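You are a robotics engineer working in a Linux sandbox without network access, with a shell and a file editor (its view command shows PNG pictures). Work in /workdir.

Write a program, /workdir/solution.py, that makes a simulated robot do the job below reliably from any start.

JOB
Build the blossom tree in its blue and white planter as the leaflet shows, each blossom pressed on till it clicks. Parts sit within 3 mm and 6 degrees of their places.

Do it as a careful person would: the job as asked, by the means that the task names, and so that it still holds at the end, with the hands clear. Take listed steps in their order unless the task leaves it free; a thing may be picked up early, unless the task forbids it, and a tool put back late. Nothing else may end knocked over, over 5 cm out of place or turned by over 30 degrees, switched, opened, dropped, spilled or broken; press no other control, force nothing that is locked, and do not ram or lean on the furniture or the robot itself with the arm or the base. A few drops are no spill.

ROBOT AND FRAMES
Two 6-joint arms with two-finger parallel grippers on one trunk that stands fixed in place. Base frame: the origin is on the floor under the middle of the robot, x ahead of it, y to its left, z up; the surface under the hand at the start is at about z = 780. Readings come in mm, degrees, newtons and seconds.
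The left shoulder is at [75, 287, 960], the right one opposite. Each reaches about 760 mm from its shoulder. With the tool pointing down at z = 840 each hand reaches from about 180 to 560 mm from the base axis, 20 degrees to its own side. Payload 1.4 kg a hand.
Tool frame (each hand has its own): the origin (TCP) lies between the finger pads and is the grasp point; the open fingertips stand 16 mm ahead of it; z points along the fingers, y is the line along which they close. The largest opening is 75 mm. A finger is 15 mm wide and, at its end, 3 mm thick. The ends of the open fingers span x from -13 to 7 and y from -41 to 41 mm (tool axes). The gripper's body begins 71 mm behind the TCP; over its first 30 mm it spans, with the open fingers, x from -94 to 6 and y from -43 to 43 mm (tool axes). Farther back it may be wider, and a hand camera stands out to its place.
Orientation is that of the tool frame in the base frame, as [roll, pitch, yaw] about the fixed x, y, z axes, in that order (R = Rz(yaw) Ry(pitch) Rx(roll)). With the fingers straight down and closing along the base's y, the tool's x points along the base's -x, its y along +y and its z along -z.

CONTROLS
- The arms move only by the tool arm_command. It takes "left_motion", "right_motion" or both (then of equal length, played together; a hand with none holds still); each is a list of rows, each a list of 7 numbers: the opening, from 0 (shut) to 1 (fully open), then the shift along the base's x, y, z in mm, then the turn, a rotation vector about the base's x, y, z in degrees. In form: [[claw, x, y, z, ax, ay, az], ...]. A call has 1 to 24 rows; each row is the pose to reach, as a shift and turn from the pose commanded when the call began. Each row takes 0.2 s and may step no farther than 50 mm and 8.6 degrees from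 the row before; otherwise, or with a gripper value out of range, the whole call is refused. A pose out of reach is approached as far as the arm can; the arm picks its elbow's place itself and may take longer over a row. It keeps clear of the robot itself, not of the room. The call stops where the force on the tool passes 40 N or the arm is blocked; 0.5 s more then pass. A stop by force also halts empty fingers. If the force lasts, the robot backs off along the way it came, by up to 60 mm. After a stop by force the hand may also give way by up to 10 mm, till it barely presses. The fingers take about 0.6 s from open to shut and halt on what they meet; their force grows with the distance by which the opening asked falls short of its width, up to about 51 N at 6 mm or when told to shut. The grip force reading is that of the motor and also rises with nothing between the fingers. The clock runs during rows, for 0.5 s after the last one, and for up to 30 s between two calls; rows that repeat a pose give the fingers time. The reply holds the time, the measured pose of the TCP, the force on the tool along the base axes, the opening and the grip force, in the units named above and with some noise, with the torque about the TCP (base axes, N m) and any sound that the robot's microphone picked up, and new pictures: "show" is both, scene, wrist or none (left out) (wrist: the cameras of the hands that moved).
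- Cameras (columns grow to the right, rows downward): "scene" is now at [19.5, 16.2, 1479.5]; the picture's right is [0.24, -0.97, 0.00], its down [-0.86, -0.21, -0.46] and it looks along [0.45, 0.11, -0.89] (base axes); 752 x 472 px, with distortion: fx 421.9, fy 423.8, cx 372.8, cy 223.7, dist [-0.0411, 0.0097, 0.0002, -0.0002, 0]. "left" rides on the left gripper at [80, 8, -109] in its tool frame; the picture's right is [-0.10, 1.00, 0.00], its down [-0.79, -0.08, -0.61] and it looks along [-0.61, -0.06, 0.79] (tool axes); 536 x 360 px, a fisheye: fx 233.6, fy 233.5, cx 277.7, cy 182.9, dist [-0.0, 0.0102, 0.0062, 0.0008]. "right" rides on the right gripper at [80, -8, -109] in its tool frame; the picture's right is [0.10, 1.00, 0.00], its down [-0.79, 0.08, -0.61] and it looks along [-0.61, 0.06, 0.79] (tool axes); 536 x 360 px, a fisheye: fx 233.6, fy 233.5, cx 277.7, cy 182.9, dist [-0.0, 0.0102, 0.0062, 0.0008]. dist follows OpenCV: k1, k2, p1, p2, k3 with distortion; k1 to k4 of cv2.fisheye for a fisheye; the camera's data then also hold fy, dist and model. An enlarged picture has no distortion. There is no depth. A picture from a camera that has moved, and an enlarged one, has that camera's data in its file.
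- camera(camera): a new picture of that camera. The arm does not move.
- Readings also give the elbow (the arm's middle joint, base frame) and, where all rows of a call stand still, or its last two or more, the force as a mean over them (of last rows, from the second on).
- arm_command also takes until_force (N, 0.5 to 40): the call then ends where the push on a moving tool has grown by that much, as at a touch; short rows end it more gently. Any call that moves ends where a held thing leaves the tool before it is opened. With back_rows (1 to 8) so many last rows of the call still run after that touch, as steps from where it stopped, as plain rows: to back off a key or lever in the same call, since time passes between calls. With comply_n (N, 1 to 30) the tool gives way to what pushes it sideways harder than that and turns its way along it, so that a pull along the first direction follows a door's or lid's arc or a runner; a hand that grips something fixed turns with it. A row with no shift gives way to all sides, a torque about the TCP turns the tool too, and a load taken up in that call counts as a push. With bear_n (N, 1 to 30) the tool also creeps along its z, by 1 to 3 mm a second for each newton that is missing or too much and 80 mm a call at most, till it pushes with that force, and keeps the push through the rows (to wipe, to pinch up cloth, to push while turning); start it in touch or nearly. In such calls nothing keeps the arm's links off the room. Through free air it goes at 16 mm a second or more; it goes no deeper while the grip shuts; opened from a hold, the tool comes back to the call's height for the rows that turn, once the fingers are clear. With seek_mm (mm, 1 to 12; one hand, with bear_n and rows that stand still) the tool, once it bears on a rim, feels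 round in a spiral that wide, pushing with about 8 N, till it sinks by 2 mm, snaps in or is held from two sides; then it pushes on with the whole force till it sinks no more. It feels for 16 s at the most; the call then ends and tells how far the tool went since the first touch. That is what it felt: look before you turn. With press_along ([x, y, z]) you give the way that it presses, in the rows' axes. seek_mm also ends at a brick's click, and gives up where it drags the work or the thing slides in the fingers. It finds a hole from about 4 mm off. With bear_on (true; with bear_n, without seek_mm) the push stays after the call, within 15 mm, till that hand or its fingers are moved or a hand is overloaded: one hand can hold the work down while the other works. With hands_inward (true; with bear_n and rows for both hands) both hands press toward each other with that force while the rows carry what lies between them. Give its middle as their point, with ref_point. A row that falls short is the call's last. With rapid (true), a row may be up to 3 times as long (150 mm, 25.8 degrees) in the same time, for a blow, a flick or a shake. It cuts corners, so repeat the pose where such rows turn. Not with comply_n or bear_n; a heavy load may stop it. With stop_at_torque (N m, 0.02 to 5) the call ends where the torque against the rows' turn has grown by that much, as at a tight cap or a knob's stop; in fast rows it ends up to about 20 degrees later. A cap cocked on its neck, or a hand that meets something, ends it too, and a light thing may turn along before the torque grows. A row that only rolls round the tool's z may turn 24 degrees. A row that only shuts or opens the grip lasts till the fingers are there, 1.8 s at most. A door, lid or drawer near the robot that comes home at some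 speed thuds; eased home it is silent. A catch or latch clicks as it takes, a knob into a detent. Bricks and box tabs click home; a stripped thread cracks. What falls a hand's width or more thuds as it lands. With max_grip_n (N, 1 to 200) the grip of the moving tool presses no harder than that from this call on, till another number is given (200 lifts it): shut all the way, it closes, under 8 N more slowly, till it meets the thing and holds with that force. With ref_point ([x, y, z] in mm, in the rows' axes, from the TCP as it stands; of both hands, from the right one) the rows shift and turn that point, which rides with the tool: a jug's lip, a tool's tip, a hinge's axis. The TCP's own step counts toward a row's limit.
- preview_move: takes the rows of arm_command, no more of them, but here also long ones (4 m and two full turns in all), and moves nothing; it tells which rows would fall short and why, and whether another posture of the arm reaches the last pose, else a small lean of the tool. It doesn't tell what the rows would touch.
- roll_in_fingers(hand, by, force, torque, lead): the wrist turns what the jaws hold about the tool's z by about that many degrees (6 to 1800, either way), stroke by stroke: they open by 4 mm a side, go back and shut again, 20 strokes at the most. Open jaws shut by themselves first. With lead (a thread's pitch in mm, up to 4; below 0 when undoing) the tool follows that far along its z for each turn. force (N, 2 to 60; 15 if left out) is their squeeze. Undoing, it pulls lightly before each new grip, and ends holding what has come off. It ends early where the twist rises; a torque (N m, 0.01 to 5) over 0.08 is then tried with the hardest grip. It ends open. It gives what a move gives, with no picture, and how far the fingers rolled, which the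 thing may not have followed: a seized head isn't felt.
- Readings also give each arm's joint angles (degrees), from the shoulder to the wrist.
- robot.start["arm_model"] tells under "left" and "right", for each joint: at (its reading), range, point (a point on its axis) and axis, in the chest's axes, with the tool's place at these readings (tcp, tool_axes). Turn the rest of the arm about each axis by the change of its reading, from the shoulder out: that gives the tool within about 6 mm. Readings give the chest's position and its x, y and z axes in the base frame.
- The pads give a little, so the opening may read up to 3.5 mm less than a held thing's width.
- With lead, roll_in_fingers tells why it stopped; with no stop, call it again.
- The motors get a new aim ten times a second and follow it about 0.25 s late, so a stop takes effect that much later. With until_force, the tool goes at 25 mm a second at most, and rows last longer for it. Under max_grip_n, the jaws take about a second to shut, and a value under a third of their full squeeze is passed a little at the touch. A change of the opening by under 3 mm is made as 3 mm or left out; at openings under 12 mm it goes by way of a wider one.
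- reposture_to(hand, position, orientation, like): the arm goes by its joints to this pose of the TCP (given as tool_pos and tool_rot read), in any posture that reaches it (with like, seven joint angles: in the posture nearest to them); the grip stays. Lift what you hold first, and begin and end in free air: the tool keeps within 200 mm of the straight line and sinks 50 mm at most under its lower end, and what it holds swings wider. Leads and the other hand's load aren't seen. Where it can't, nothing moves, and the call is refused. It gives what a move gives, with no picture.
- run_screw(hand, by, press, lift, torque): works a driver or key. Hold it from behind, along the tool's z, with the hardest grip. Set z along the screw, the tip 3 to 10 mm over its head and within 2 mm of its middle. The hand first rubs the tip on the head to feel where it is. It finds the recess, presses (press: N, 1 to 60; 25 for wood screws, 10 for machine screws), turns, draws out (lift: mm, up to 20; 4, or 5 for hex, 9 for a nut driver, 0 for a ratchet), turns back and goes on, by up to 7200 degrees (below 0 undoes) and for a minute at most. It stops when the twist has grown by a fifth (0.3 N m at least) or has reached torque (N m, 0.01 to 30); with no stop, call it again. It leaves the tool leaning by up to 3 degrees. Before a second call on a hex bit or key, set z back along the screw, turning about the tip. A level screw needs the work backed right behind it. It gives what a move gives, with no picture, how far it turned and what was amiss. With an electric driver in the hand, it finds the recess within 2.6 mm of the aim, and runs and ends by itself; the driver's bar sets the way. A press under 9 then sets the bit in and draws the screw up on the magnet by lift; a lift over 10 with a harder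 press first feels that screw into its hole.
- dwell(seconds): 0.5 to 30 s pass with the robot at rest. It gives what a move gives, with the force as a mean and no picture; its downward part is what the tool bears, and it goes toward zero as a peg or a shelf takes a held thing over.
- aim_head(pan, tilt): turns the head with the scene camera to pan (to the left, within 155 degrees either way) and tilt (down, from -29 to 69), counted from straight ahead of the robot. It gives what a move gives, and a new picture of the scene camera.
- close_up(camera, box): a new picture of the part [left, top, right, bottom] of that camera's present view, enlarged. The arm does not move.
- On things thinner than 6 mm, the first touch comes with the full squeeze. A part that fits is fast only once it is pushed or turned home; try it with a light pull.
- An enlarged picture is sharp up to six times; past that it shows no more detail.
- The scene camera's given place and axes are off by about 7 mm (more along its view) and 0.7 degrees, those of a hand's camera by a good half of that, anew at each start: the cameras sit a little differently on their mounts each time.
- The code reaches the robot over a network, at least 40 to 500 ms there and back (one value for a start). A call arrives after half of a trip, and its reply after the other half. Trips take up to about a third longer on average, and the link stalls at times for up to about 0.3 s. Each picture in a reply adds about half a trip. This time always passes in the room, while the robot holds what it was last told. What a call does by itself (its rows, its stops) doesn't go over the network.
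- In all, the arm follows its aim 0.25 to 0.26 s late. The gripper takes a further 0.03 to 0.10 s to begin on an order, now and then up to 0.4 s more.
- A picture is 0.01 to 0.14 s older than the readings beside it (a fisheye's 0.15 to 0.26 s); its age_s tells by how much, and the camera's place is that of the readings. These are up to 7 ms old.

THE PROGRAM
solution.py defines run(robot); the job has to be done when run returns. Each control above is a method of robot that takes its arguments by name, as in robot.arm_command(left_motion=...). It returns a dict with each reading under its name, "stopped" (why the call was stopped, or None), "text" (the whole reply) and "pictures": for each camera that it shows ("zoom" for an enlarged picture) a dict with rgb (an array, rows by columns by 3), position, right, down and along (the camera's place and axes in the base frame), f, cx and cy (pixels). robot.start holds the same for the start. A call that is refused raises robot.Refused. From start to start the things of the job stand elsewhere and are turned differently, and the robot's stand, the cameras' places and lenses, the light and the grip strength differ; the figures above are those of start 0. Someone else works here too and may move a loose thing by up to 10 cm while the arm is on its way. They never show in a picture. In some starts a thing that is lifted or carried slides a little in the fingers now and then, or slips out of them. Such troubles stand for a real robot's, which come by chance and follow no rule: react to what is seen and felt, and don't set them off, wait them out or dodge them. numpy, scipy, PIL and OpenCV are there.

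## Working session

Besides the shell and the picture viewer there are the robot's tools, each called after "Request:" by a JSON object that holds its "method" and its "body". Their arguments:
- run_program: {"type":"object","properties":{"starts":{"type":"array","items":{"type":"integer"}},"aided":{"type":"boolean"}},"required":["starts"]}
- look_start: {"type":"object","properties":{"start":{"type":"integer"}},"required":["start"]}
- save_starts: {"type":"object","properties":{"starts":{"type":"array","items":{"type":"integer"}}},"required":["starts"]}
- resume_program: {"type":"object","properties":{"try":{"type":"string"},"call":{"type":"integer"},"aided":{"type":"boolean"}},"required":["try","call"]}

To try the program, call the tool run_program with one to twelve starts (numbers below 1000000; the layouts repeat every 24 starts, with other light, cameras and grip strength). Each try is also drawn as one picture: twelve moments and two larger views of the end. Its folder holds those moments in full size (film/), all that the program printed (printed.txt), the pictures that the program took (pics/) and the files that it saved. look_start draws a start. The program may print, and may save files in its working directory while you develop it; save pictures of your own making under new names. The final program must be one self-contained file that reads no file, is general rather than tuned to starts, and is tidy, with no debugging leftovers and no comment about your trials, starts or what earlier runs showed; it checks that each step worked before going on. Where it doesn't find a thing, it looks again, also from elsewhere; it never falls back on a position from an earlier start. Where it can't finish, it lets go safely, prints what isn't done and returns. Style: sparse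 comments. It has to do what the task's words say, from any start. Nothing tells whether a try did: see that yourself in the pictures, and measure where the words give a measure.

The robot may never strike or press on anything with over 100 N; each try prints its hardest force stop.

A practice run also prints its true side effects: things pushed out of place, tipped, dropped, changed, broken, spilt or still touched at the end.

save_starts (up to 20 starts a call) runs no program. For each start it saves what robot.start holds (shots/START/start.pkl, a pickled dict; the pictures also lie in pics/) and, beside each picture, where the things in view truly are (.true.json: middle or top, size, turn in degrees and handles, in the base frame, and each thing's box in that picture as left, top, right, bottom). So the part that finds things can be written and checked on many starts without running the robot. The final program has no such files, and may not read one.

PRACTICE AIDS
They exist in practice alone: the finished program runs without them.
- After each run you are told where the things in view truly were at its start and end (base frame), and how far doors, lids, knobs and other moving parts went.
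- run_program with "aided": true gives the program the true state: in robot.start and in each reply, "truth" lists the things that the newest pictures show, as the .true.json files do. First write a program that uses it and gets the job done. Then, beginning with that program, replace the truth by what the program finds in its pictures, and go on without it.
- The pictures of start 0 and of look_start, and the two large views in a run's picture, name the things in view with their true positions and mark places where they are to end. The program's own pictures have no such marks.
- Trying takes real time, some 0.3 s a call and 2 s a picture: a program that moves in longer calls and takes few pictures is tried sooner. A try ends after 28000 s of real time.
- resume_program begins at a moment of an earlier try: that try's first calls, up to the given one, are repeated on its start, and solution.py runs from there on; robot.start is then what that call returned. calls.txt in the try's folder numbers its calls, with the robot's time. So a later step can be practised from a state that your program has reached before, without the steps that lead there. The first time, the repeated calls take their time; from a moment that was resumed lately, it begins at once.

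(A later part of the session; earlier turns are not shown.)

```bash
cd /workdir/dev; cat src/g_plan.py
```

```text
# ---------------------------------------------------------------- choosing grips and ways

HOVER = 65.0
RETREAT = 36.0
LIFT = 18.0
GAPE = 16.0
CLUTTER = TABLE + 80
EYE = vec(80, 0, -109)
STUB = [(0, 0, 2, 7.5), (0, 0, 16, 7)]
LIMBS = {TRUNK: [STEM, TRUNK_TWIG, *TRUNK_ARMS, [(0, 0, -26, 7), (0, 0, -6, 7)]],
         LONG: [LONG_LIMB, LONG_TWIG, STUB], SHORT: [SHORT_LIMB, SHORT_TWIG, STUB],
         ENVELOPE: [[(0, 0, 36, 14), (0, 0, 56, 14)], [(-9, 0, 28, 28), (9, 0, 28, 28)]]}


class Grip:
    """A tool pose in a part's frame, the part's width there, a cost and the opening with which the jaws come and go."""

    def __init__(self, pose, width, cost, gape=GAPE):
        self.pose, self.width, self.cost, self.opening = pose, width, cost, width + gape


def gripper_points(opening):
    return np.vstack([FINGERS[0].skin + Y * opening / 2, FINGERS[1].skin - Y * opening / 2, PALM.skin])


def grips_across(point, axis, width, spins, tilts, cost=0.0, depth=6.0, gape=GAPE):
    """Grips whose jaws close square to the axis; at tilt 0 the fingers point against it."""
    axis = unit(vec(*axis))
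    grips = []
    for closing in about(axis, spins) @ square_to(axis):
        for pointing in about(closing, tilts) @ -axis:
            pose = frame(np.stack([np.cross(closing, pointing), closing, pointing], 1), point)
            grips.append(Grip(pose @ shift(2, 0, -depth), width, cost, gape))
    return grips


def grips_on_limb(nodes, index, part, spins, tilts, cost=0.0):
    a, b = np.array(nodes[index]), np.array(nodes[index + 1])
    node = a + part * (b - a)
    return grips_across(node[:3], (b - a)[:3], 2 * node[3], spins, tilts, cost)


def grips_when_lying(shape):
    """Grips with level jaws on each limb, for each way in which the part may lie on the table."""
    grips = []
    for rest, nodes in itertools.product(ways_to_lie(shape), LIMBS.get(shape, [])):
        for a, b in zip(np.array(nodes), np.array(nodes)[1:]):
            node, along = (a + b) / 2, rest[:3, :3] @ unit((b - a)[:3])
            point = apply(rest, node[:3])
            flat = frame(about(UP, angle_about(UP, square_to(UP), np.cross(along, UP))), point)
            for tilt in np.arange(-60, 61, 7.5) if abs(along[2]) < 0.75 else ():
                depth = np.clip(17.5 - (point[2] - 2.5) / np.cos(np.radians(tilt)), 6, 15.5)
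                for grip in grips_across((0, 0, 0), UP, 2 * node[3], [0, 180], [tilt], 1 + depth / 10, depth):
                    grip.pose = inv(rest) @ flat @ grip.pose
                    grips.append(grip)
    return grips


def in_sight(shape, grip):
    """The area of the gripped part that the hand's camera sees past the fingers."""
    points = apply(inv(grip.pose), shape.skin[::1 + len(shape.skin) // 250])
    fingers = [Body(shift(0, side * grip.width / 2, 0), shape=finger) for side, finger in zip((1, -1), FINGERS)]
    rays = unit(points[unhidden(EYE, points, fingers)] - EYE)
    return len(np.unique(np.floor(rays * 25) @ (1, 100, 10000)))


def comes_clear(shape, grip):
    """Whether the open gripper gets to the grip without touching the part."""
    way_in = np.array([backed(grip.pose, distance) for distance in (0, 10, 20, 35)])
    return (PALM.distance(apply(inv(grip.pose), shape.skin), 5) > 1
            and shape.distance(apply(way_in, gripper_points(grip.opening)).reshape(-1, 3), 5) > 3)


@functools.cache
def grips_of(shape):
    """The grips on a part in which the jaws touch nothing else of it."""
    round_about, steep, square = np.arange(0, 360, 15), np.arange(-70, 71, 10), np.r_[-140:-39:10, 40:141:10]
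    if shape is PLATE:
        grips = grips_across(STONE + 24 * UP, UP, 28, round_about, steep)
    elif shape is TRUNK:
        grips = [grip for index, part, cost in ((1, 0.6, 0), (2, 0.5, 0), (2, 0.75, 0), (3, 0.6, 0.1), (4, 0.45, 0.3))
                 for grip in grips_on_limb(STEM, index, part, round_about, np.arange(-90, 91, 10), cost)]
        grips += [grip for at in SOCKETS for grip in grips_across(at - 7 * UP, UP, 15.2, [0, 90, 180, 270], steep, 1.0)]
    elif shape is ENVELOPE:
        fine = np.arange(-70, 71, 5)
        grips = (grips_across((0, 0, 48), UP, 5, [90, 270], steep, depth=9)
                 + grips_across((0, 0, 49), UP, 28, [0, 180], fine, 0.1, depth=9)
                 + grips_across((0, 0, 49), UP, 28, [0, 180], fine, 0.6, depth=11, gape=8))
        grips += [grip for x in (-8, 8) for grip in grips_across((x, 0, 50), UP, 5, [90, 270], fine, 0.5, depth=10, gape=8)]
    elif shape is BLOSSOM:
        spins, tilts = np.arange(0, 360, 36), np.arange(-97.5, 98, 7.5)
        grips = (grips_across((0, 0, 15.5), UP, 31, spins, tilts, depth=9)
                 + grips_across((0, 0, 15.5), UP, 32, spins + 18, tilts[1::2], 0.4, depth=9)
                 + grips_across((0, 0, 3.5), -UP, 12.2, spins, np.arange(-45, 46, 7.5), 0.5, depth=11.5))
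    else:
        places = ([(LONG_LIMB, 0, 0.4, 1.5), (LONG_LIMB, 1, 0.5, 2.2), (LONG_LIMB, 1, 0.9, 1.0)] if shape is LONG else
                  [(SHORT_LIMB, 0, 0.7, 1.5), (SHORT_LIMB, 1, 0.2, 2.2), (SHORT_TWIG, 1, 0.2, 0.8)])
        knob = (LONG_PINS if shape is LONG else SHORT_PINS)[1] - 1.5 * UP
        grips = (grips_across((0, 0, 9), UP, 14.5, round_about, steep, depth=10)
                 + grips_across(knob, UP, 10.4, round_about, steep, 0.4, depth=9))
        grips += [grip for nodes, index, part, cost in places for grip in grips_on_limb(nodes, index, part, round_about, square, cost)]
    grips = [grip for grip in grips + grips_when_lying(shape)
             if shape.distance(apply(grip.pose, gripper_points(grip.width + 6)), 5) > 1 and comes_clear(shape, grip)]
    areas = np.array([in_sight(shape, grip) for grip in grips])
    for grip, share in zip(grips, areas / np.percentile(areas, 90)):
        grip.cost += 1.5 * ramp(share, 0.55, 0.2)
    return grips


def rough_grips(part):
    """Grips from any side on a part on the table, in which it may turn."""
    spins = np.arange(0, 360, 15)
    if part.shape is BLOSSOM:
        grips = grips_across(part.middle, UP, 33, spins, np.arange(-60, 61, 10), depth=8)
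        return [Grip(inv(part.pose) @ backed(grip.pose @ frame(about(X, lean)), abs(lean) / 3), 33, 2 + abs(lean) / 10, gape)
                for grip in grips for lean, gape in ((0, GAPE), (0, 9), (-17, 9), (17, 9))]
    grips = []
    for nodes in LIMBS.get(part.shape, []):
        for a, b in zip(np.array(nodes), np.array(nodes)[1:]):
            along = part.pose[:3, :3] @ unit((b - a)[:3])
            grips += [grip for node in np.linspace(a, b, 4)[1:]
                      for grip in grips_across(apply(part.pose, node[:3]), UP, 2 * node[3], spins, np.arange(-60, 61, 15), 2, 11)
                      if abs(grip.pose[:3, 1] @ along) < 0.5 and over_table(grip.pose, grip.opening)]
    grips = [Grip(inv(part.pose) @ grip.pose, grip.width, grip.cost) for grip in grips]
    return [grip for grip in grips if comes_clear(part.shape, grip)]


def pinches(branch, pin):
    """Grips, in the branch's frame, with one jaw on a blossom and the other under the twig that bears it."""
    grips = []
    for R in (spin(np.arange(0, 360, 15))[:, None, None, :3, :3] @ about(X, [-12, 0, 12])[:, None]
              @ about(X, 90) @ about(UP, [0, 180])).reshape(-1, 3, 3):
        lean = np.degrees(np.arcsin(abs(R[2, 2])))
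        for under in (10, 12, 14, 17, 20):
            pose, width = frame(R, pin + (22 - under) / 2 * UP) @ shift(2, 0, -10), 22 + under
            if branch.distance(apply(pose, gripper_points(width + 2)), 1) > 0:
                grips.append(Grip(pose, width, (under - 10) / 10 + lean / 30))
                break
    return grips


def strain(hand, poses, lean=0):
    """How awkward it is to hold the tool at these poses; inf where it cannot be done within the lean."""
    q = hand.exact_posture(poses)
    eased = q - np.clip(hand.overbent(q), -lean, lean)[..., None] * PITCH
    room = hand.arm.room(q)
    sight = np.degrees(np.arcsin(rotate(poses[..., :3, :3], unit(hand.camera.nominal[:3, 3]))[..., 2]))
    cost = (ramp(room, 20, 5) + 3 * ramp(room, 5, -10) + 1.5 * ramp(q[..., 2], 48, 21) + ramp(sight, 30, 0)
            + ramp(sight, 32, 100) + ((q[..., 4] - 90) / 70) ** 2 + (q[..., 5] / 200) ** 2)
    return np.where(hand.arm.room(eased) > np.where(lean, 2.5, 5), cost, np.inf)


def over_table(poses, openings):
    """Whether the gripper's corners clear the table at these poses."""
    rises = poses[..., 2, :]
    corners = [(x, openings / 2 + y, z, 0) for x, y, z in ((-1.9, 0, 16), (3.4, 0, 16), (-6, 1, 13), (7, 1, 13), (-18, 3, 0))]
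    return np.all([rises[..., 3] + rises[..., 0] * x - np.abs(rises[..., 1]) * y + rises[..., 2] * z > TABLE + margin
                   for x, y, z, margin in corners + [(-94, 46, -61, 18), (98, 21, -101, 18)]], 0)


def off_robot(points):
    """The least distance from the points to the deck that carries the arms, and to the shoulders on it."""
    x, y, z = points.reshape(-1, 3).T
    deck = np.hypot(np.maximum(x - 155, 0), np.maximum(z - 885, 0))
    shoulder = norm(np.c_[x - 75, np.abs(y) - 287, np.maximum(z - 1000, 0)]) - 60
    return min(deck.min(), shoulder.min())


def backed(pose, distance):
    return pose @ shift(0, 0, -distance)


class Seat(Body):
    """A pose on a base part, or on the table, where a part may be put, and how much less good it is than the best."""

    def __init__(self, base, local, cost=0.0):
        super().__init__(local, base)
        self.cost = cost


class Plan:
    def __init__(self, hand, grip, seat, cost):
        self.hand, self.grip, self.seat, self.cost = hand, grip, seat, cost


def cheapest_chain(cost, extra, goals, legs):
    """The least total and the (place, hold) pairs of a chain of shared holds from place 0 to one of the last places."""
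    final = np.arange(len(cost)) >= len(cost) - goals
    togo, layers = np.where(final, extra, np.inf), []
    for _ in range(legs):
        layers.append(cost + togo[:, None])
        togo = extra + np.where(final, 0, (cost + layers[-1].min(0)).min(1))
        total, togo[0] = togo[0], np.inf
    place, chain = 0, []
    while np.isfinite(total) and not final[place]:
        onward = layers.pop()
        hold = (cost[place] + onward.min(0)).argmin()
        chain += [(place, hold), (onward[:, hold].argmin(), hold)]
        place = chain[-1][0]
    return total, chain


def sidestep(hand, q, length, freedom, chance):
    """A posture about length mm from this one: upward, and with more freedom backward and sideways too."""
    if chance.random() > 0.6 * freedom:
        return q + length / 5 * (vec(0, -1, 0.2, 0.4, 0, 0) + chance.normal(0, 0.4 * freedom, 6))
    pose = hand.reached(q)
    way = chance.random(3) @ (UP, -pose[:3, 2], -X) + chance.normal(0, 0.3, 3)
    return hand.posture(moved(pose, length * unit(way)))


def shortened(way, clear):
    """The way, without its start and the postures that can be skipped."""
    if len(way) < 2:
        return []
    skip = next((i for i in range(len(way) - 1, 1, -1) if clear(way[0], way[i])), 1)
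    return [way[skip]] + shortened(way[skip:], clear)


class Planner:
    def __init__(self, rig):
        self.rig, self.failures, self.leeway, self.edge = rig, [], 0, 500.0

    def note_table(self, thing):
        """The table reaches at least as near to the robot as a thing that rests on it."""
        points = apply(thing.pose, thing.shape.points)
        self.edge = points[points[:, 2] < TABLE + BOARD_TOP + 3, 0].min(initial=self.edge)

    def obstacles(self, *without):
        """The known things but for those on the given ones, whatever may stand behind them, and the board under a tipped blossom."""
        things = self.rig.things
        far = max((apply(t.pose, t.shape.points)[:, 0].max() for t in things if t.parent is None and t.shape is not STAND), default=600)
        unseen = [Body(shift(*t.middle[:2], TABLE), shape=BOARD_PATCH) for t in things if t.shape is BLOSSOM and t.parent is None
                  and tilt_of(t.pose) > 20 and abs(bottom(BLOSSOM, t.pose) - TABLE - BOARD_TOP) < BOARD_TOP / 2]
        unseen.append(Body(shift(far + 8 + self.leeway, 0, TABLE), shape=BACKDROP))
        return [t for t in things if not any(map(t.rides_on, without))] + unseen

    def dislike(self, hand, poses):
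        """A cost for tool poses near those at which this hand has failed before."""
        offs = [(poses - pose)[..., :3, :] / (0.7, 0.7, 0.7, 15) for failed, pose in self.failures if failed is hand]
        return sum(1.2 * np.exp(-np.square(off).sum((-1, -2))) for off in offs)

    def swept(self, hand, q, opening, load=()):
        """Points of the gripper and of its load at each posture."""
        points = [apply(inv(hand.pose) @ thing.pose, thing.shape.skin) for thing in load]
        return apply(hand.reached(q), np.vstack(points + [gripper_points(opening)]))

    def clearance(self, hand, q, points, obstacles, far):
        links, far = hand.arm.links(q), min(far, off_robot(points) - 12)
        limbs = [apply(links[:, i + 1], body.shape.skin).reshape(-1, 3) for i, body in enumerate(hand.limbs)]
        points = np.vstack([points.reshape(-1, 3)] + limbs)
        for body in obstacles:
            far += body.shape.margin
            near = points[norm(points - body.middle) < body.shape.radius + max(far, 0)]
            far = body.shape.distance(apply(inv(body.pose), near), far) - body.shape.margin
        return far

    def crowding(self, hand, pose, lift, opening, obstacles):
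        """How tight it is for the gripper to come to the pose and to rise from it; inf where it would touch."""
        q = hand.posture(np.array([pose, backed(pose, 15), backed(pose, RETREAT), moved(pose, lift * UP)]))
        points = self.swept(hand, q, opening)
        fingers, palm = points[..., :-len(PALM.skin), 2].min(), points[..., -len(PALM.skin):, 2].min()
        if fingers < TABLE or palm < TABLE + 18:
            return np.inf
        free = self.clearance(hand, q, points, obstacles, 14)
        if free < 0:
            return np.inf
        return (1.5 * ramp(free, 14, 2) ** 2 + 4 * ramp(free, 2, 0) + 0.4 * ramp(palm, CLUTTER, TABLE + 18)
                + ramp(fingers, TABLE + 3, TABLE))

    def awkwardness(self, hand, grips, seats, lift, slant=np.zeros(3)):
        """For each seat and grip, what it costs the arm to work there; jaws should close along a slanted push."""
        at = np.array([seat.pose for seat in seats])[:, None] @ np.array([grip.pose for grip in grips])
        cost = np.full(at.shape[:2], np.inf)
        place, hold = np.nonzero(over_table(at, np.array([grip.opening for grip in grips])))
        at, loose = at[place, hold], np.array([seat.parent is None for seat in seats])[place]
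        if len(at):
            dislike = self.dislike(hand, at)
            cost[place, hold] = (0.5 * strain(hand, at, 5 * loose) + 0.4 * strain(hand, moved(at, lift * UP), 15 * loose)
                                 + 0.1 * strain(hand, backed(at, RETREAT), 18) + np.where(loose & (dislike > 2), np.inf, dislike)
                                 + 4 * ~loose * norm(np.cross(at[:, :3, 1], slant)))
        return cost + [grip.cost / 2 for grip in grips]

    def choose(self, part, goals, stops=(), slant=np.zeros(3)):
        """The first leg of the best way to bring the part to one of the goals, if need be by way of stops, or None."""
        rig, lift = self.rig, DEPTH[part.shape] + LIFT
        others = self.obstacles(part)
        riders = [thing for thing in rig.things if thing.rides_on(part) and thing is not part]
        stops = [seat for seat in stops if self.has_room(part, seat, others)]
        seats = [Seat(None, part.pose), *stops, *goals]
        places, holds, cost = np.array([seat.pose for seat in seats]), [], []
        for hand in rig.hands:
            grips = grips_of(part.shape) + [Grip(inv(part.local), hand.width, 0, hand.gape)] * (hand.held is part)
            holds += [(hand, grip) for grip in grips]
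            cost.append(self.awkwardness(hand, grips, seats, lift, slant))
            if isinstance(part.parent, Tool):
                cost[-1][0] = np.inf
                cost[-1][0, -1] = 0 if hand.held is part else np.inf
        cost, extra = np.hstack(cost), np.array([seat.cost for seat in seats])
        shared = np.isfinite(cost).sum(0) > 1
        cost, holds = cost[:, shared], list(itertools.compress(holds, shared))
        checked = cost == 0
        for _ in range(4000 if holds else 0):
            total, chain = cheapest_chain(cost, extra, len(goals), 4 if stops else 1)
            if not chain:
                break
            for place, hold in chain:
                if not checked[place, hold]:
                    hand, grip = holds[hold]
                    near = others + riders if place == 0 else others
                    cost[place, hold] += self.crowding(hand, places[place] @ grip.pose, lift, grip.opening, near)
                    checked[place, hold] = True
                    break
            else:
                return Plan(*holds[chain[0][1]], seats[chain[1][0]], total)
        return None

    def cheapest(self, options, seat, lift, obstacles):
        """The best of the options (cost, hand, grip in the seat's frame) that leave the gripper room, or None."""
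        plan = None
        for cost, hand, grip in sorted(options, key=lambda option: option[0]):
            best = plan.cost if plan else np.inf
            if cost < best:
                cost += self.crowding(hand, seat.pose @ grip.pose, lift, grip.opening, obstacles)
            if cost < best:
                plan = Plan(hand, grip, seat, cost)
        return plan

    def pick(self, part, grips, lift):
        """The best way to take a part from the table, whatever is to follow, or None."""
        seat = Seat(None, part.pose)
        options = [(cost, hand, grip) for hand in self.rig.hands
                   for cost, grip in zip(self.awkwardness(hand, grips, [seat], lift)[0], grips)]
        return self.cheapest(options, seat, lift, self.obstacles(part))

    def ease(self, part):
        plan = self.pick(part, grips_of(part.shape), DEPTH[part.shape] + LIFT)
        return plan.cost if plan else np.inf

    def has_room(self, part, seat, others):
        points = apply(seat.pose, part.shape.skin)
        if seat.parent:
            points = points[points[:, 2] > seat.pose[2, 3] + DEPTH[part.shape] + 4]
        elif min(points[:, 0].min() + 5, points[:, 0].mean() - 35) < self.edge:
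            return False
        need = 4 if seat.parent else 15
        return all(other.shape.distance(apply(inv(other.pose), points), need) >= need for other in others)

    def pinch(self, branch, pin):
        """The best way to squeeze a blossom onto this pin of a branch, or None."""
        options = []
        for grip, hand in itertools.product(pinches(branch.shape, pin), self.rig.hands):
            pose = branch.pose @ grip.pose
            cost = strain(hand, pose) + 0.1 * strain(hand, backed(pose, RETREAT), 18) + self.dislike(hand, pose)
            options.append((grip.cost + cost, hand, grip))
        return self.cheapest(options, Seat(branch, np.eye(4)), 0, self.obstacles())

    def insight(self, eye, hand, seat):
        """How much a camera at eye adds to the hand's own, for setting what it holds into the seat."""
        part, base, place = hand.held, seat.parent, seat.pose[:3, 3]
        scene = hand.bodies + [thing for thing in self.rig.things if thing not in (part, base) and thing.shape is not PLATE]
        rim = apply(base.pose, base.shape.skin)
        rim = rim[(norm(rim - place) < 1.5 * part.shape.radius) & (rim[:, 2] > place[2] - 25)]
        seen = [share_seen(eye, points[::1 + len(points) // 50], scene) for points in (apply(part.pose, part.shape.skin), rim)]
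        return min(seen) * norm(np.cross(unit(eye - place), unit(hand.camera.pose[:3, 3] - place)))

    def viewpoints(self, hand, seat):
        """Postures, the best first, in which the other hand sees more than the head of this hand's work at the seat."""
        spotter, place = self.rig.other(hand), seat.pose[:3, 3] + 15 * UP
        R = (about(UP, np.arange(0, 360, 20))[:, None, None] @ about(Y, np.arange(100, 171, 14))[:, None]
             @ about(UP, np.arange(0, 360, 45))).reshape(-1, 3, 3)
        poses = np.vstack([frame(R, place - R @ (20, 0, distance)) for distance in (150, 220)])
        poses = poses[spotter.arm.room(spotter.exact_posture(poses)) > 8]
        eyes = (poses @ spotter.camera.local)[:, :3, 3]
        poses, eyes = poses[eyes[:, 2] > place[2] + 45], eyes[eyes[:, 2] > place[2] + 45]
        gain = np.array([self.insight(eye, hand, seat) for eye in eyes]) - norm(eyes - place) / 1500
        least = self.insight(self.rig.head.pose[:3, 3], hand, seat)
        obstacles = self.obstacles() + hand.bodies
        for need, i in itertools.product((50, 28), np.argsort(-gain)[:(gain > least).sum()]):
            q = spotter.posture(poses[i:i + 1])
            points = self.swept(spotter, q, spotter.width)
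            if points[..., 2].min() > CLUTTER and self.clearance(spotter, q, points, obstacles, need) >= need:
                yield q[0]

    def vantages(self, place):
        """Hands and postures whose cameras look down on the place from different sides."""
        for yaw in (90, -90, 45, -45, 135, -135, 0):
            pose = frame(about(UP, yaw) @ about(Y, 180), (*place, TABLE)) @ shift(110, 0, -210)
            hand = min(self.rig.hands, key=lambda hand: strain(hand, pose))
            if strain(hand, pose) < np.inf and self.crowding(hand, pose, 0, hand.width, self.obstacles()) < 0.1:
                yield hand, hand.posture(pose)

    def room_around(self, hand, q):
        """The gap between the hand in this posture, with its load, and the table or the nearest thing."""
        load = [thing for thing in self.rig.things if thing.rides_on(hand.tool)]
        points = self.swept(hand, q[None], max(hand.width, hand.opening), load)
        return self.clearance(hand, q[None], points, self.obstacles(hand.tool), min(50, points[..., 2].min() - TABLE))

    def route(self, hand, goal):
        """Postures that lead to the goal, clear of the known things and above the unknown ones."""
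        if not np.isfinite(goal).all():
            raise Trouble(f'the {hand.side} arm cannot reach that far')
        load = [thing for thing in self.rig.things if thing.rides_on(hand.tool)]
        obstacles = self.obstacles(hand.tool) + self.rig.other(hand).bodies
        opening = max(hand.width, hand.opening)
        ends = np.array([hand.q, goal])
        places = hand.reached(ends)[:, :3, 3]
        tight = np.array([self.clearance(hand, q[None], self.swept(hand, q[None], opening, load), obstacles, 25) for q in ends])
        tight = np.minimum(0.6 * tight, tight - 1)

        def clear(a, b):
            q = np.linspace(a, b, int(np.abs(b - a).max() / 2.5) + 3)[1:]
            away = norm(hand.reached(q)[:, None, :3, 3] - places)
            need = np.minimum((tight + (0.1 if attempt < 300 else 0.04) * away).min(1), 20)
            points = self.swept(hand, q, opening, load)
            too_low = points[..., 2].min(1) < np.minimum(CLUTTER, TABLE + away.min(1) * 0.8)
            if too_low.any() or hand.arm.outreach(q).min() < min(110, 0.9 * hand.arm.outreach(ends).min()):
                return False
            return all(self.clearance(hand, q[i:i + 3], points[i:i + 3], obstacles, 20) >= need[i:i + 3].min()
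                       for i in sorted(range(0, len(q), 3), key=lambda i: i % 9))

        attempt, chance, trees = 0, np.random.default_rng(len(self.failures)), [[[q]] for q in ends]
        if clear(*ends):
            return [goal]
        for attempt in range(700):
            grown, other = trees[attempt % 2], trees[1 - attempt % 2]
            way = grown[chance.integers(len(grown))]
            q = sidestep(hand, way[-1], 15 * min(1 + attempt / 3, 11) ** chance.random() ** 0.7, min(attempt / 40, 1), chance)
            if hand.arm.room(q) > 0 and hand.reached(q)[0, 3] < places[:, 0].max() + 30 and clear(way[-1], q):
                grown.append(way + [q])
                for rest in sorted(other, key=lambda rest: np.abs(rest[-1] - q).max())[:2] + other[-1:]:
                    if clear(q, rest[-1]):
                        return shortened((grown[-1] + rest[::-1])[::-1 if attempt % 2 else 1], clear)
        raise Trouble(f'there is no free way for the {hand.side} arm')
```

```bash
cd /workdir/dev; cat src/f_rig.py src/h_find.py
```

```text
# ---------------------------------------------------------------- hands, cameras and plain moves

OPEN = 75.0
POOR = 0.4
LEADS = np.array([[-0.5, 0.26, -0.43, -0.72, -0.74, -0.67], [0.5, 0.23, 0.75, 0.57, 0.74, 0.62]])
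LEADS_BY_LEVER = np.array([[0, -4.4, -2.5, -4.2, 0, 0], [0, 2.2, 0, 4.7, 0, 0]])
RUN_UP = vec(0.7, 1.4, 1.5, 1.8, 1.8, 1.5)
STIFFNESS = vec(80, 80, 80, 10, 10, 10)
SHOULDER, PITCH = np.eye(6)[[1, 3]]
PARK = vec(-20, -20, 100, 50, 90, 0)


class Trouble(Exception):
    """A step did not work."""


def paced(start, end, rows):
    """Evenly eased steps from start (left out) to end."""
    part = (1 - np.cos(np.pi * np.arange(1, rows + 1) / rows)) / 2
    return start + part[:, None] * (end - start)


class Camera(Body):
    """A camera on its mount; lens is its whole picture, for aiming enlargements."""

    def __init__(self, name, picture, parent, mount_as_read):
        super().__init__(inv(mount_as_read) @ camera_pose(picture), parent, name=name)
        self.nominal, self.mount_as_read = self.local, mount_as_read
        self.lens = self.view(picture)

    def view(self, picture):
        return View(picture, self, self.mount_as_read @ self.nominal)


class Hand:
    def __init__(self, start, side, belief):
        self.side, self.belief, self.arm = side, belief, Arm(start, side)
        self.tool = belief.add(Tool(self.arm), [1.5] * 6 + [Tool.SLACK] * 6)
        self.fingers = [Body(parent=self.tool, shape=shape, name='finger') for shape in FINGERS]
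        self.palm = Body(parent=self.tool, shape=PALM)
        self.limbs = [Body(shape=Shape(30.0, plain=limb((*a, 48), (*b, 48))))
                      for a, b in zip(self.arm.points[1:4], self.arm.points[2:5])]
        self.held = self.camera = None
        self.read(start)
        self.camera = Camera(side, start['pictures'][side], self.tool, self.arm.tool(self.q))
        belief.add(self.camera, [3, 3, 5, 0.3, 0.3, 0.3])
        self.aim, self.opening, self.gape = self.q, min(self.width, OPEN), 0.0
        self.sense, self.learnt, self.trust = np.zeros(6), np.zeros((2, 6)), np.zeros((2, 6))

    def read(self, reply):
        """Takes in the readings; the finer tool position sharpens the rounded joint angles."""
        q = np.array(reply[self.side + '_joint angles'])[JOINTS]
        place = self.arm.tool(q)[:3, 3]
        rows = self.arm.twists(q, place)[:3]
        self.q = q + rows.T @ np.linalg.solve(rows @ rows.T + 1.5 * np.eye(3), reply[self.side + '_tool_pos'] - place)
        self.width = reply[self.side + '_gripper_width']
        self.force = np.array(reply[self.side + '_wrist_force'])
        self.belief.drive(self.tool, self.q)
        for finger, sign in zip(self.fingers, (1, -1)):
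            finger.local = shift(0, sign * self.width / 2, 0)
        for body, link in zip(self.limbs, self.arm.links(self.q)[1:]):
            body.local = link
        if self.camera:
            self.camera.mount_as_read = self.arm.tool(self.q)

    @property
    def pose(self):
        return self.tool.pose

    @property
    def bodies(self):
        return self.fingers + [self.palm] + self.limbs

    def exact_posture(self, pose):
        """The readings at which the tool truly has this pose."""
        return self.arm.solve(pose) - self.tool.offset

    def overbent(self, q):
        return np.nan_to_num(q[..., 3] - np.clip(q[..., 3], self.arm.low[3] + 3, self.arm.high[3] - 3))

    def posture(self, pose):
        """The exact posture or, where the wrist cannot bend or the arm stretch so far, one that leans about the same point."""
        for _ in range(5):
            q = self.exact_posture(pose)
            lean = 0.6 * self.overbent(q) + np.where(q[..., 2] > 20, 0, 1.5)
            if not lean.any():
                break
            axis = unit(np.cross(self.arm.wrist_at(pose) - self.arm.points[0], UP))
            pose = frame(about(axis, lean) @ pose[..., :3, :3], pose[..., :3, 3])
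        return q

    def reached(self, q):
        return self.arm.tool(q + self.tool.offset)

    def levers(self, q, point):
        """Torque (N m) on each joint for a newton along each base axis at the point."""
        return np.degrees(self.arm.twists(q, point)[:3].T) / 1000

    def lead(self, q, sense):
        """How far the aim must lie ahead of each joint, for friction and weight, as it runs in the sense or rests."""
        lever = np.abs(self.levers(q, apply(self.arm.tool(q), (-30, 0, -100)))[:, 2])
        back, forth = LEADS + LEADS_BY_LEVER * lever + self.learnt
        return (back + forth) / 2 + sense * (forth - back) / 2

    def learn(self, goal):
        """Corrects the leads by how far the joints ended from the goal of a steady run."""
        used = (self.sense > 0).astype(int), np.arange(6)
        self.learnt[used] -= 0.45 * np.clip(self.q - goal, -1.2, 1.2) / (1 + self.trust[used])
        self.trust[used] = np.minimum(self.trust[used] + 0.5, 1)

    def burden(self, goal, point):
        """The weight at the point that would keep the joints as far from the goal as they are."""
        give = np.degrees(self.levers(self.q, point)[:, 2] / STIFFNESS)
        return (goal - self.q) @ give / (give @ give)


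class Rig:
    """The robot, the belief and the known things around."""

    def __init__(self, robot):
        self.robot, self.belief, self.things = robot, Belief(), []
        self.snapped, self.gaze = False, None
        start = robot.start
        self.hands = [Hand(start, side, self.belief) for side in ('left', 'right')]
        neck = camera_pose(start['pictures']['scene'])
        self.head = Camera('scene', start['pictures']['scene'], Body(neck), neck)
        self.belief.add(self.head, [6, 6, 8, 0.6, 0.6, 0.6])

    @property
    def scene(self):
        return self.things + [body for hand in self.hands for body in hand.bodies]

    def other(self, hand):
        return self.hands[hand is self.hands[0]]

    def call(self, name, **arguments):
        try:
            reply = getattr(self.robot, name)(**arguments)
        except self.robot.Refused as refusal:
            raise Trouble(f'{name} was refused: {refusal}') from None
        self.snapped |= 'snap' in str(reply.get('heard'))
        if 'left_tool_pos' in reply:
            for hand in self.hands:
                hand.read(reply)
        return reply

    def aim_head(self, pan, tilt):
        picture = self.call('aim_head', pan=pan, tilt=tilt)['pictures']['scene']
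        self.head.parent.local = self.head.mount_as_read = camera_pose(picture)
        self.belief.loosen(self.head, [0.5, 0.5, 0.5, 0.1, 0.1, 0.1])
        self.head.lens, self.gaze = self.head.view(picture), (pan, tilt)
        return self.head.lens

    def glance(self, camera):
        return camera.view(self.call('camera', camera=camera.name)['pictures'][camera.name])

    def zoom(self, camera, point, radius):
        """An enlarged picture of a ball around the point, or None where that is out of view."""
        lens = camera.lens
        uv = lens.project(point)
        if not lens.inside(uv, 5):
            return None
        half = np.clip(lens.f[1] * np.arctan(radius / norm(point - lens.pose[:3, 3])), lens.size[1] / 12, 165)
        half = half * (np.ones(2) if lens.fisheye else lens.size / lens.size[1])
        uv = np.clip(uv, half, lens.size - half)
        reply = self.call('close_up', camera=camera.name, box=np.r_[uv - half, uv + half].round(1).tolist())
        return camera.view(reply['pictures']['zoom'])

    def look(self, cameras, point, radius, things):
        views = [view for view in (self.zoom(camera, point, radius) for camera in cameras) if view]
        return self.belief.fit(views, things, self.scene)

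    def calibrate(self, hand):
        """Finds where the hand's camera sits on its mount, from how it sees the fingers."""
        view, saved, trials = self.zoom(hand.camera, hand.pose[:3, 3], 65), self.belief.save(), []
        for offset in itertools.product((-2, 2), (-3, 3), (-7, 0, 7)):
            hand.camera.local = hand.camera.nominal @ shift(*offset)
            support = self.belief.refine([(view, finger) for finger in hand.fingers], self.scene)
            trials.append((sum(support.values()), self.belief.save()))
            self.belief.restore(saved)
        support, state = max(trials, key=lambda trial: trial[0])
        self.belief.restore(state if support > 2.5 * POOR else saved)
        say('CAMERA', round(support, 2), (inv(hand.camera.nominal) @ hand.camera.local)[:3, 3])

    def play(self, hand, aims, **options):
        """Sends the arm's aim through these postures, in steps that a row allows."""
        path = [hand.aim]
        for aim in np.clip(aims, hand.arm.low + 0.5, hand.arm.high - 0.5):
            probes = hand.arm.tool(np.linspace(path[-1], aim, 9))
            steps = 8 * gap(probes[1:], probes[:-1])
            count = int(max(norm(steps[:, :3]).max() / 44, norm(steps[:, 3:]).max() / 7.5)) + 1
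            path.extend(np.linspace(path[-1], aim, count + 1)[1:])
        for first in range(1, len(path), 24):
            part = np.array(path[first:first + 24])
            rows = np.c_[np.full(len(part), hand.opening / OPEN), gap(hand.arm.tool(part), hand.arm.tool(hand.aim))]
            reply = self.call('arm_command', **{hand.side + '_motion': rows.round(4).tolist()}, **options)
            hand.aim = part[-1]
            if reply['stopped'] or 'out of reach' in reply['text']:
                hand.aim, hand.sense = hand.q, np.zeros(6)
                raise Trouble(f'the {hand.side} arm stopped: {reply["stopped"] or "out of reach"}')

    def anchor(self, hand):
        """Sets the arm's aim anew, in free air; an arm that has turned over is parked."""
        q = hand.q if np.abs(hand.arm.solve(hand.arm.tool(hand.q)) - hand.q).max() < 5 else PARK
        pose = hand.arm.tool(q)
        self.call('reposture_to', hand=hand.side, position=pose[:3, 3].tolist(), like=np.insert(q, 2, 0).tolist(),
                  orientation=Rotation.from_matrix(pose[:3, :3]).as_euler('xyz', degrees=True).tolist())
        hand.aim, hand.sense = hand.arm.solve(pose), np.zeros(6)

    def follow(self, hand, path):
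        """Moves through postures, each joint's aim leading it."""
        if not np.isfinite(path).all():
            raise Trouble(f'the {hand.side} arm cannot reach that far')
        kept = np.exp(-np.abs(path[-1] - hand.q).max() / 15)
        hand.learnt, hand.trust = hand.learnt * (0.25 + 0.75 * kept), hand.trust * kept
        senses, moving = [], np.abs(path - hand.q).max(0) > 0.05
        for step in np.diff(np.vstack([hand.q, path]), axis=0):
            hand.sense = np.where(np.abs(step) > 0.01, np.sign(step), hand.sense)
            senses.append(hand.sense * moving)
        aims = path + hand.lead(path[-1], np.array(senses))
        self.play(hand, [*aims, aims[-1], aims[-1], path[-1] + hand.lead(path[-1], 0)])

    def swing(self, hand, *postures, pace=35):
        """Moves by the joints through the postures, at about pace mm a row."""
        path = [hand.q]
        for q in postures:
            step = gap(hand.arm.tool(q), hand.arm.tool(path[-1]))
            length = max(norm(step[:3]), 6 * norm(step[3:]), 5 * np.abs(q - path[-1]).max())
            path.extend(paced(path[-1], q, int(1.3 * length / pace) + 3))
        self.follow(hand, np.array(path[1:]))

    def slide(self, hand, pose, pace=12):
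        """Moves the tool along a straight line."""
        start, step = hand.pose, gap(pose, hand.pose)
        steps = paced(0, step, int(1.3 * max(norm(step[:3]), 6 * norm(step[3:])) / pace) + 3)
        self.follow(hand, hand.posture(frame(turn(steps[:, 3:]) @ start[:3, :3], start[:3, 3] + steps[:, :3])))

    def approach(self, hand, pose, point, away):
        """Comes to the pose from about the point's shift away, so that every joint ends a steady run, as it can be repeated."""
        goal = hand.posture(pose)
        if not np.isfinite(goal).all():
            raise Trouble(f'the {hand.side} arm cannot reach that far')
        runs = np.stack(np.meshgrid(*[[-1.7, -1, 1, 1.7]] * 6), -1).reshape(-1, 6) * RUN_UP
        shifts = runs @ hand.arm.twists(goal, point)[:3].T
        along = shifts @ unit(away)
        cost = 3 * norm(shifts - along[:, None] * unit(away)) + np.abs(along - norm(away)) + norm(runs)
        run = runs[np.argmin(cost + 30 * (runs[:, 1] > 0) + 30 * (hand.arm.room(goal + runs) < 1.5) + 2 * (runs * hand.sense > 0).sum(1))]
        back = paced(hand.q, goal + run, int(np.abs((goal + run - hand.q) / RUN_UP).max() / 1.5) + 3)
        self.follow(hand, np.vstack([back, back[-1:], np.linspace(goal + run, goal, 8)[1:]]))
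        hand.learn(goal)

    def push(self, hand, point, force):
        """Pushes with the force at the point, from where the arm stands."""
        strained = np.degrees(hand.levers(hand.q, point) @ force / STIFFNESS)
        hand.sense, share = np.sign(strained), vec(0.4, 0.7, 1, 1, 1)[:, None]
        self.play(hand, hand.q + share * strained + hand.lead(hand.q, 0.7 * share * np.clip(strained, -1, 1)))

    def relax(self, hand):
        self.play(hand, [hand.q + hand.lead(hand.q, 0)] * 2)

    def jaws(self, hand, opening, **options):
        hand.opening = float(np.clip(opening, 0, OPEN))
        self.play(hand, [hand.aim] * 3, **options)


# ---------------------------------------------------------------- finding things

GOOD = 0.62
LOOKOUTS = [(10, 60), (40, 57), (-25, 57), (5, 69)]
ON_RACK = {TRUNK: (-20, 55), ENVELOPE: (100, 55), LONG: (-30, -45), SHORT: (35, -45)}
BLOB_AREA = {PLANTER: (1200, 14000), PLATE: (1500, 16000), TRUNK: (500, 7000), ENVELOPE: (200, 2200),
             LONG: (150, 2200), SHORT: (150, 2000), BLOSSOM: (90, 3000)}


def bottom(shape, pose):
    return apply(pose, shape.points)[:, 2].min()


@functools.cache
def ways_to_lie(shape):
    """Poses in which the part rests on a level at z = 0, other than upright; the firmest come first."""
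    if shape is PLANTER:
        return []
    if shape is BLOSSOM:
        turns = [about(Y, -55), about(Y, 180)]
    else:
        volumes = [ConvexHull(piece).volume for piece in np.split(shape.points, shape.first[1:-1])]
        points = shape.points - np.average(shape.centres, 0, volumes)
        down = np.unique(ConvexHull(points).equations[:, :3].round(4), axis=0)
        height = (points @ down.T).max(0)
        firm = np.array([(points @ unit(ring(d, 0.3, d)).T).max(0).min() for d in down]) - height
        lowest = height <= np.where(down @ down.T > 0.95, height, np.inf).min(1)
        down = [down[i] for i in np.argsort(-firm) if lowest[i] and firm[i] > 0.25 and down[i, 2] > -0.9]
        turns = [about(unit(np.cross(d, -UP)), np.degrees(np.arccos(-d[2]))) for d in down[:4]]
    return [frame(R, -bottom(shape, frame(R)) * UP) for R in turns]


def cocked(local):
    """Poses of a blossom that has tipped on the end of its pin."""
    return [frame(about(axis, 22) @ local[:3, :3], local[:3, 3] + 3 * UP) for axis in ring(0, 1, sides=6)]


def cover(view, bodies):
    mask = np.zeros(view.rgb.shape[:2], np.uint8)
    for body in bodies:
        local = apply(inv(view.pose) @ body.pose, body.shape.points)
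        for piece in np.split(local, body.shape.first[1:-1]):
            if piece[:, 2].min() > 15:
                cv2.fillConvexPoly(mask, cv2.convexHull(view.pixels(piece).round().astype(np.int32)), 1)
    return cv2.dilate(mask, np.ones((5, 5), np.uint8)) > 0


def best_fit(view, thing, pose, scene, reach, maps):
    """Slides the thing on its level, up to reach mm from the pose, to where it suits the picture best."""
    trial = Body(pose, shape=thing.shape)
    middle = trial.middle
    miss, score = find_shift(view, [trial], scene, reach * view.scale(middle), maps)
    return score, moved(pose, view.on_level(view.project(middle) + miss, middle[2]) - middle)


class Finder:
    def __init__(self, rig):
        self.rig, self.belief = rig, rig.belief

    def spots(self, view, thing):
        """Rays' points on the work area with the thing's colour that no known thing explains."""
        shape, rig = thing.shape, self.rig
        colour = shape.colours[0]
        known = [t for t in rig.scene if not t.rides_on(thing) and (t.shape.colours[0] in (colour, 'white', 'black') or not t.name)]
        mask = ((likeness(view.rgb, colour) > 0.4) & ~cover(view, known)).astype(np.uint8)
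        count, labels = cv2.connectedComponents(cv2.dilate(mask, np.ones((3, 3), np.uint8)))
        found = []
        for label in range(1, count):
            uv = np.argwhere((labels == label) & (mask > 0))[:, ::-1]
            point = view.on_level(uv.mean(0), TABLE + (70 if shape is TRUNK else 20))
            area, (least, most) = len(uv) / view.scale(point) ** 2, BLOB_AREA[shape]
            if least < area < most and 130 < point[0] < 720 and abs(point[1]) < 620:
                found.append(point)
        return found

    def guesses(self, view, thing, point, rests, step):
        """Scores and poses of the thing near the point, the best few for each way to rest, best first."""
        shape, maps, found = thing.shape, {}, []
        scene = [body for hand in self.rig.hands for body in hand.bodies]
        for rest in rests:
            fits = []
            for yaw in np.arange(0, 72 if shape is BLOSSOM and abs(rest[2, 2]) > 0.9 else 360, step):
                pose = spin(yaw) @ rest
                middle = apply(pose, shape.middle)
                pose = moved(pose, view.on_level(view.project(point), middle[2]) - middle)
                fits.append(best_fit(view, thing, pose, scene, 12 + 0.4 * shape.radius, maps))
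            found += sorted(fits, key=lambda item: -item[0])[:3]
        return sorted(found, key=lambda item: -item[0])

    def settle(self, thing, pose):
        """Puts the thing into the belief afresh, resting at about this pose."""
        upright = tilt_of(pose) < 1
        height = 0.3 if upright and thing.shape in (PLANTER, PLATE, RACK) else 4
        lean = 0.3 if upright and thing.shape in (PLANTER, PLATE, RACK, BLOSSOM) else 2 if upright else 10
        thing.parent, thing.local = None, pose
        self.belief.add(thing, [12, 12, height, lean, lean, 8])

    def identify(self, view, thing, point, rests):
        """Fits the thing to the picture near the point, in a pose that neither floats nor sinks."""
        saved, trials = self.belief.save(), []
        guesses = self.guesses(view, thing, point, rests, 12)
        others = [body for body in self.rig.scene if not body.rides_on(thing) and body.shape not in (RACK, PLATE)]
        for score, pose in guesses:
            if score > max(0.2, (0.8 if trials else 0.5) * guesses[0][0]) and len(trials) < 4:
                self.settle(thing, pose)
                support = self.belief.fit([view], [thing], self.rig.scene).get(thing, 0)
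                seen = share_seen(view.pose[:3, 3], apply(thing.pose, thing.shape.skin[::5]), others)
                if support >= GOOD and seen > 0.35 and abs(bottom(thing.shape, thing.pose) - bottom(thing.shape, pose)) < 10:
                    merit = support + find_shift(view, [thing], self.rig.scene, 1)[1] + 0.07 * (tilt_of(pose) < 1)
                    trials.append((merit, self.belief.save()))
                self.belief.restore(saved)
        if trials:
            self.belief.restore(max(trials, key=lambda trial: trial[0])[1])
        return bool(trials)

    def turn_planter(self, view, planter):
        """The rim looks the same both ways round; the dark hole tells which end is which."""
        marks = HOLE + SOIL * UP + box((-3, -3, 0), (3, 3, 0))
        light = [view.sample(view.project(apply(planter.pose @ spin(a), marks))[None]).mean() for a in (0, 180)]
        if light[1] < light[0]:
            self.settle(planter, planter.pose @ spin(180))
            self.belief.fit([view], [planter], self.rig.scene)
        return min(light) < 0.9 * max(light)

    def level_under(self, view, point, thing):
        """The height of the planter or rack where the ray through the point meets one, else that of the table."""
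        eye, level = view.pose[:3, 3], TABLE
        for other in self.rig.things:
            if other.shape in (PLANTER, PLATE, RACK) and not other.rides_on(thing):
                back = inv(other.pose)
                t = other.shape.hits(apply(back, eye), unit(point - eye)[None] @ back[:3, :3].T).min()
                level = max(level, eye[2] + t * unit(point - eye)[2])
        return level

    def locate(self, thing, camera, whole):
        """Looks for a thing in a camera's whole picture, enlarging each likely spot."""
        rig, shape, spots = self.rig, thing.shape, []
        if shape is STAND:
            return self.locate_stand(thing, whole)
        if thing.slot is None:
            self.belief.add(thing, [1] * 6)
        for point in self.spots(whole, thing):
            rests = [shift(0, 0, TABLE + RACK_TOP)] if shape in ON_RACK else []
            for level in {TABLE, self.level_under(whole, point, thing)} if thing in rig.things else [TABLE]:
                lying = [moved(rest, (level + 2) * UP) for rest in ways_to_lie(shape) if shape is not PLATE or thing in rig.things]
                rests += lying + [shift(0, 0, level + BOARD_TOP / 2 * (shape is BLOSSOM))] * (shape not in ON_RACK)
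            score = self.guesses(whole, thing, point, rests, 24)[0][0]
            spots.append((score - (thing in rig.things) * norm(point - thing.middle) / 1500, point, rests))
        for _, point, rests in sorted(spots, key=lambda spot: -spot[0])[:4]:
            view = rig.zoom(camera, point, 1.2 * shape.radius + 25)
            if view and self.identify(view, thing, point, rests) and (shape is not PLANTER or self.turn_planter(view, thing)):
                if thing not in rig.things:
                    rig.things.append(thing)
                return True
        return False

    def track(self, root, camera):
        """Follows the planter or the rack, with all that is on it, to where it was moved. Gives each part's support."""
        rig, start, maps, found = self.rig, root.local, {}, []
        group = [thing for thing in rig.things if thing.rides_on(root) and thing.shape is not RACK]
        view = group and rig.zoom(camera, root.middle, root.shape.radius + 110)
        if not view:
            return {}
        for yaw in range(-30, 31, 6):
            root.local = start @ spin(yaw)
            middle = np.mean([thing.middle for thing in group], 0)
            miss, score = find_shift(view, group, rig.scene, 125 * view.scale(middle), maps)
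            found.append((score, moved(root.local, view.on_level(view.project(middle) + miss, middle[2]) - middle)))
        root.local = start
        saved = self.belief.save()
        self.settle(root, max(found, key=lambda item: item[0])[1])
        support = rig.look([camera], np.mean([thing.middle for thing in group], 0), root.shape.radius + 30, group)
        best = max(support.values(), default=0)
        if best < GOOD:
            self.belief.restore(saved)
            return dict.fromkeys(group, 0)
        return support | {root: best}

    def recognise(self, thing, seats, camera):
        """Looks whether the thing sits in one of the seats."""
        rig, saved, trials = self.rig, self.belief.save(), []
        for place in {tuple(seat.pose[:3, 3].round()) for seat in seats}:
            view = rig.zoom(camera, vec(*place) + thing.shape.middle * UP, thing.shape.radius + 40)
            for seat in [seat for seat in seats if view and norm(seat.pose[:3, 3] - place) < 1]:
                self.seat(thing, seat)
                support = self.belief.fit([view], [t for t in rig.things if t.rides_on(thing.root)], rig.scene)
                trials.append((support.get(thing, 0), self.belief.save()))
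                self.belief.restore(saved)
        support, state = max(trials, key=lambda trial: trial[0], default=(0, saved))
        self.belief.restore(state if support >= GOOD else saved)
        return support >= GOOD

    def seat(self, thing, seat):
        thing.parent, thing.local = seat.parent, seat.local
        self.belief.add(thing, [1, 1, 2, 3, 3, 3])

    def locate_stand(self, stand, view):
        """The leaflet's stand, from the print on its sheet."""
        u, w = np.mgrid[-207:0:7, 5:297:7].reshape(2, -1)
        ink = np.any([(a < u) & (u < b) & (c < w) & (w < d) for a, b, c, d in PRINT], 0)
        grey = view.rgb.min(-1) + 5
        dark = cv2.GaussianBlur(1 - grey / cv2.morphologyEx(grey, cv2.MORPH_CLOSE, np.ones((35, 35))), (0, 0), 2)
        free = ~cover(view, [body for hand in self.rig.hands for body in hand.bodies])

        def likeness_at(pose):
            uv = view.project(apply(pose, np.c_[u, 0.468 * w - 97, 0.892 * w])).round().astype(int)
            seen = view.inside(uv)
            seen[seen] = free[uv[seen, 1], uv[seen, 0]]
            if seen.mean() < 0.3:
                return 0
            a, b = ink[seen] - ink[seen].mean(), dark[uv[seen, 1], uv[seen, 0]]
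            return np.mean(a * b) / (a.std() * b.std() + 0.005) * seen.mean() ** 0.25

        pose = max((frame(about(UP, yaw), (x, y, TABLE)) for yaw in range(-102, -77, 6)
                    for x in range(250, 600, 12) for y in range(-700, -370, 12)), key=likeness_at)
        for step in (6, 4, 2, 2):
            pose = max((pose @ shift(x - 150, y, 0) @ spin(yaw / 2) @ shift(150, 0, 0)
                        for x, y, yaw in itertools.product((-step, 0, step), repeat=3)), key=likeness_at)
        stand.local, found = pose, likeness_at(pose) > 0.48
        self.rig.things += [stand] * int(found)
        say('STAND', round(likeness_at(pose), 2))
        return found
```

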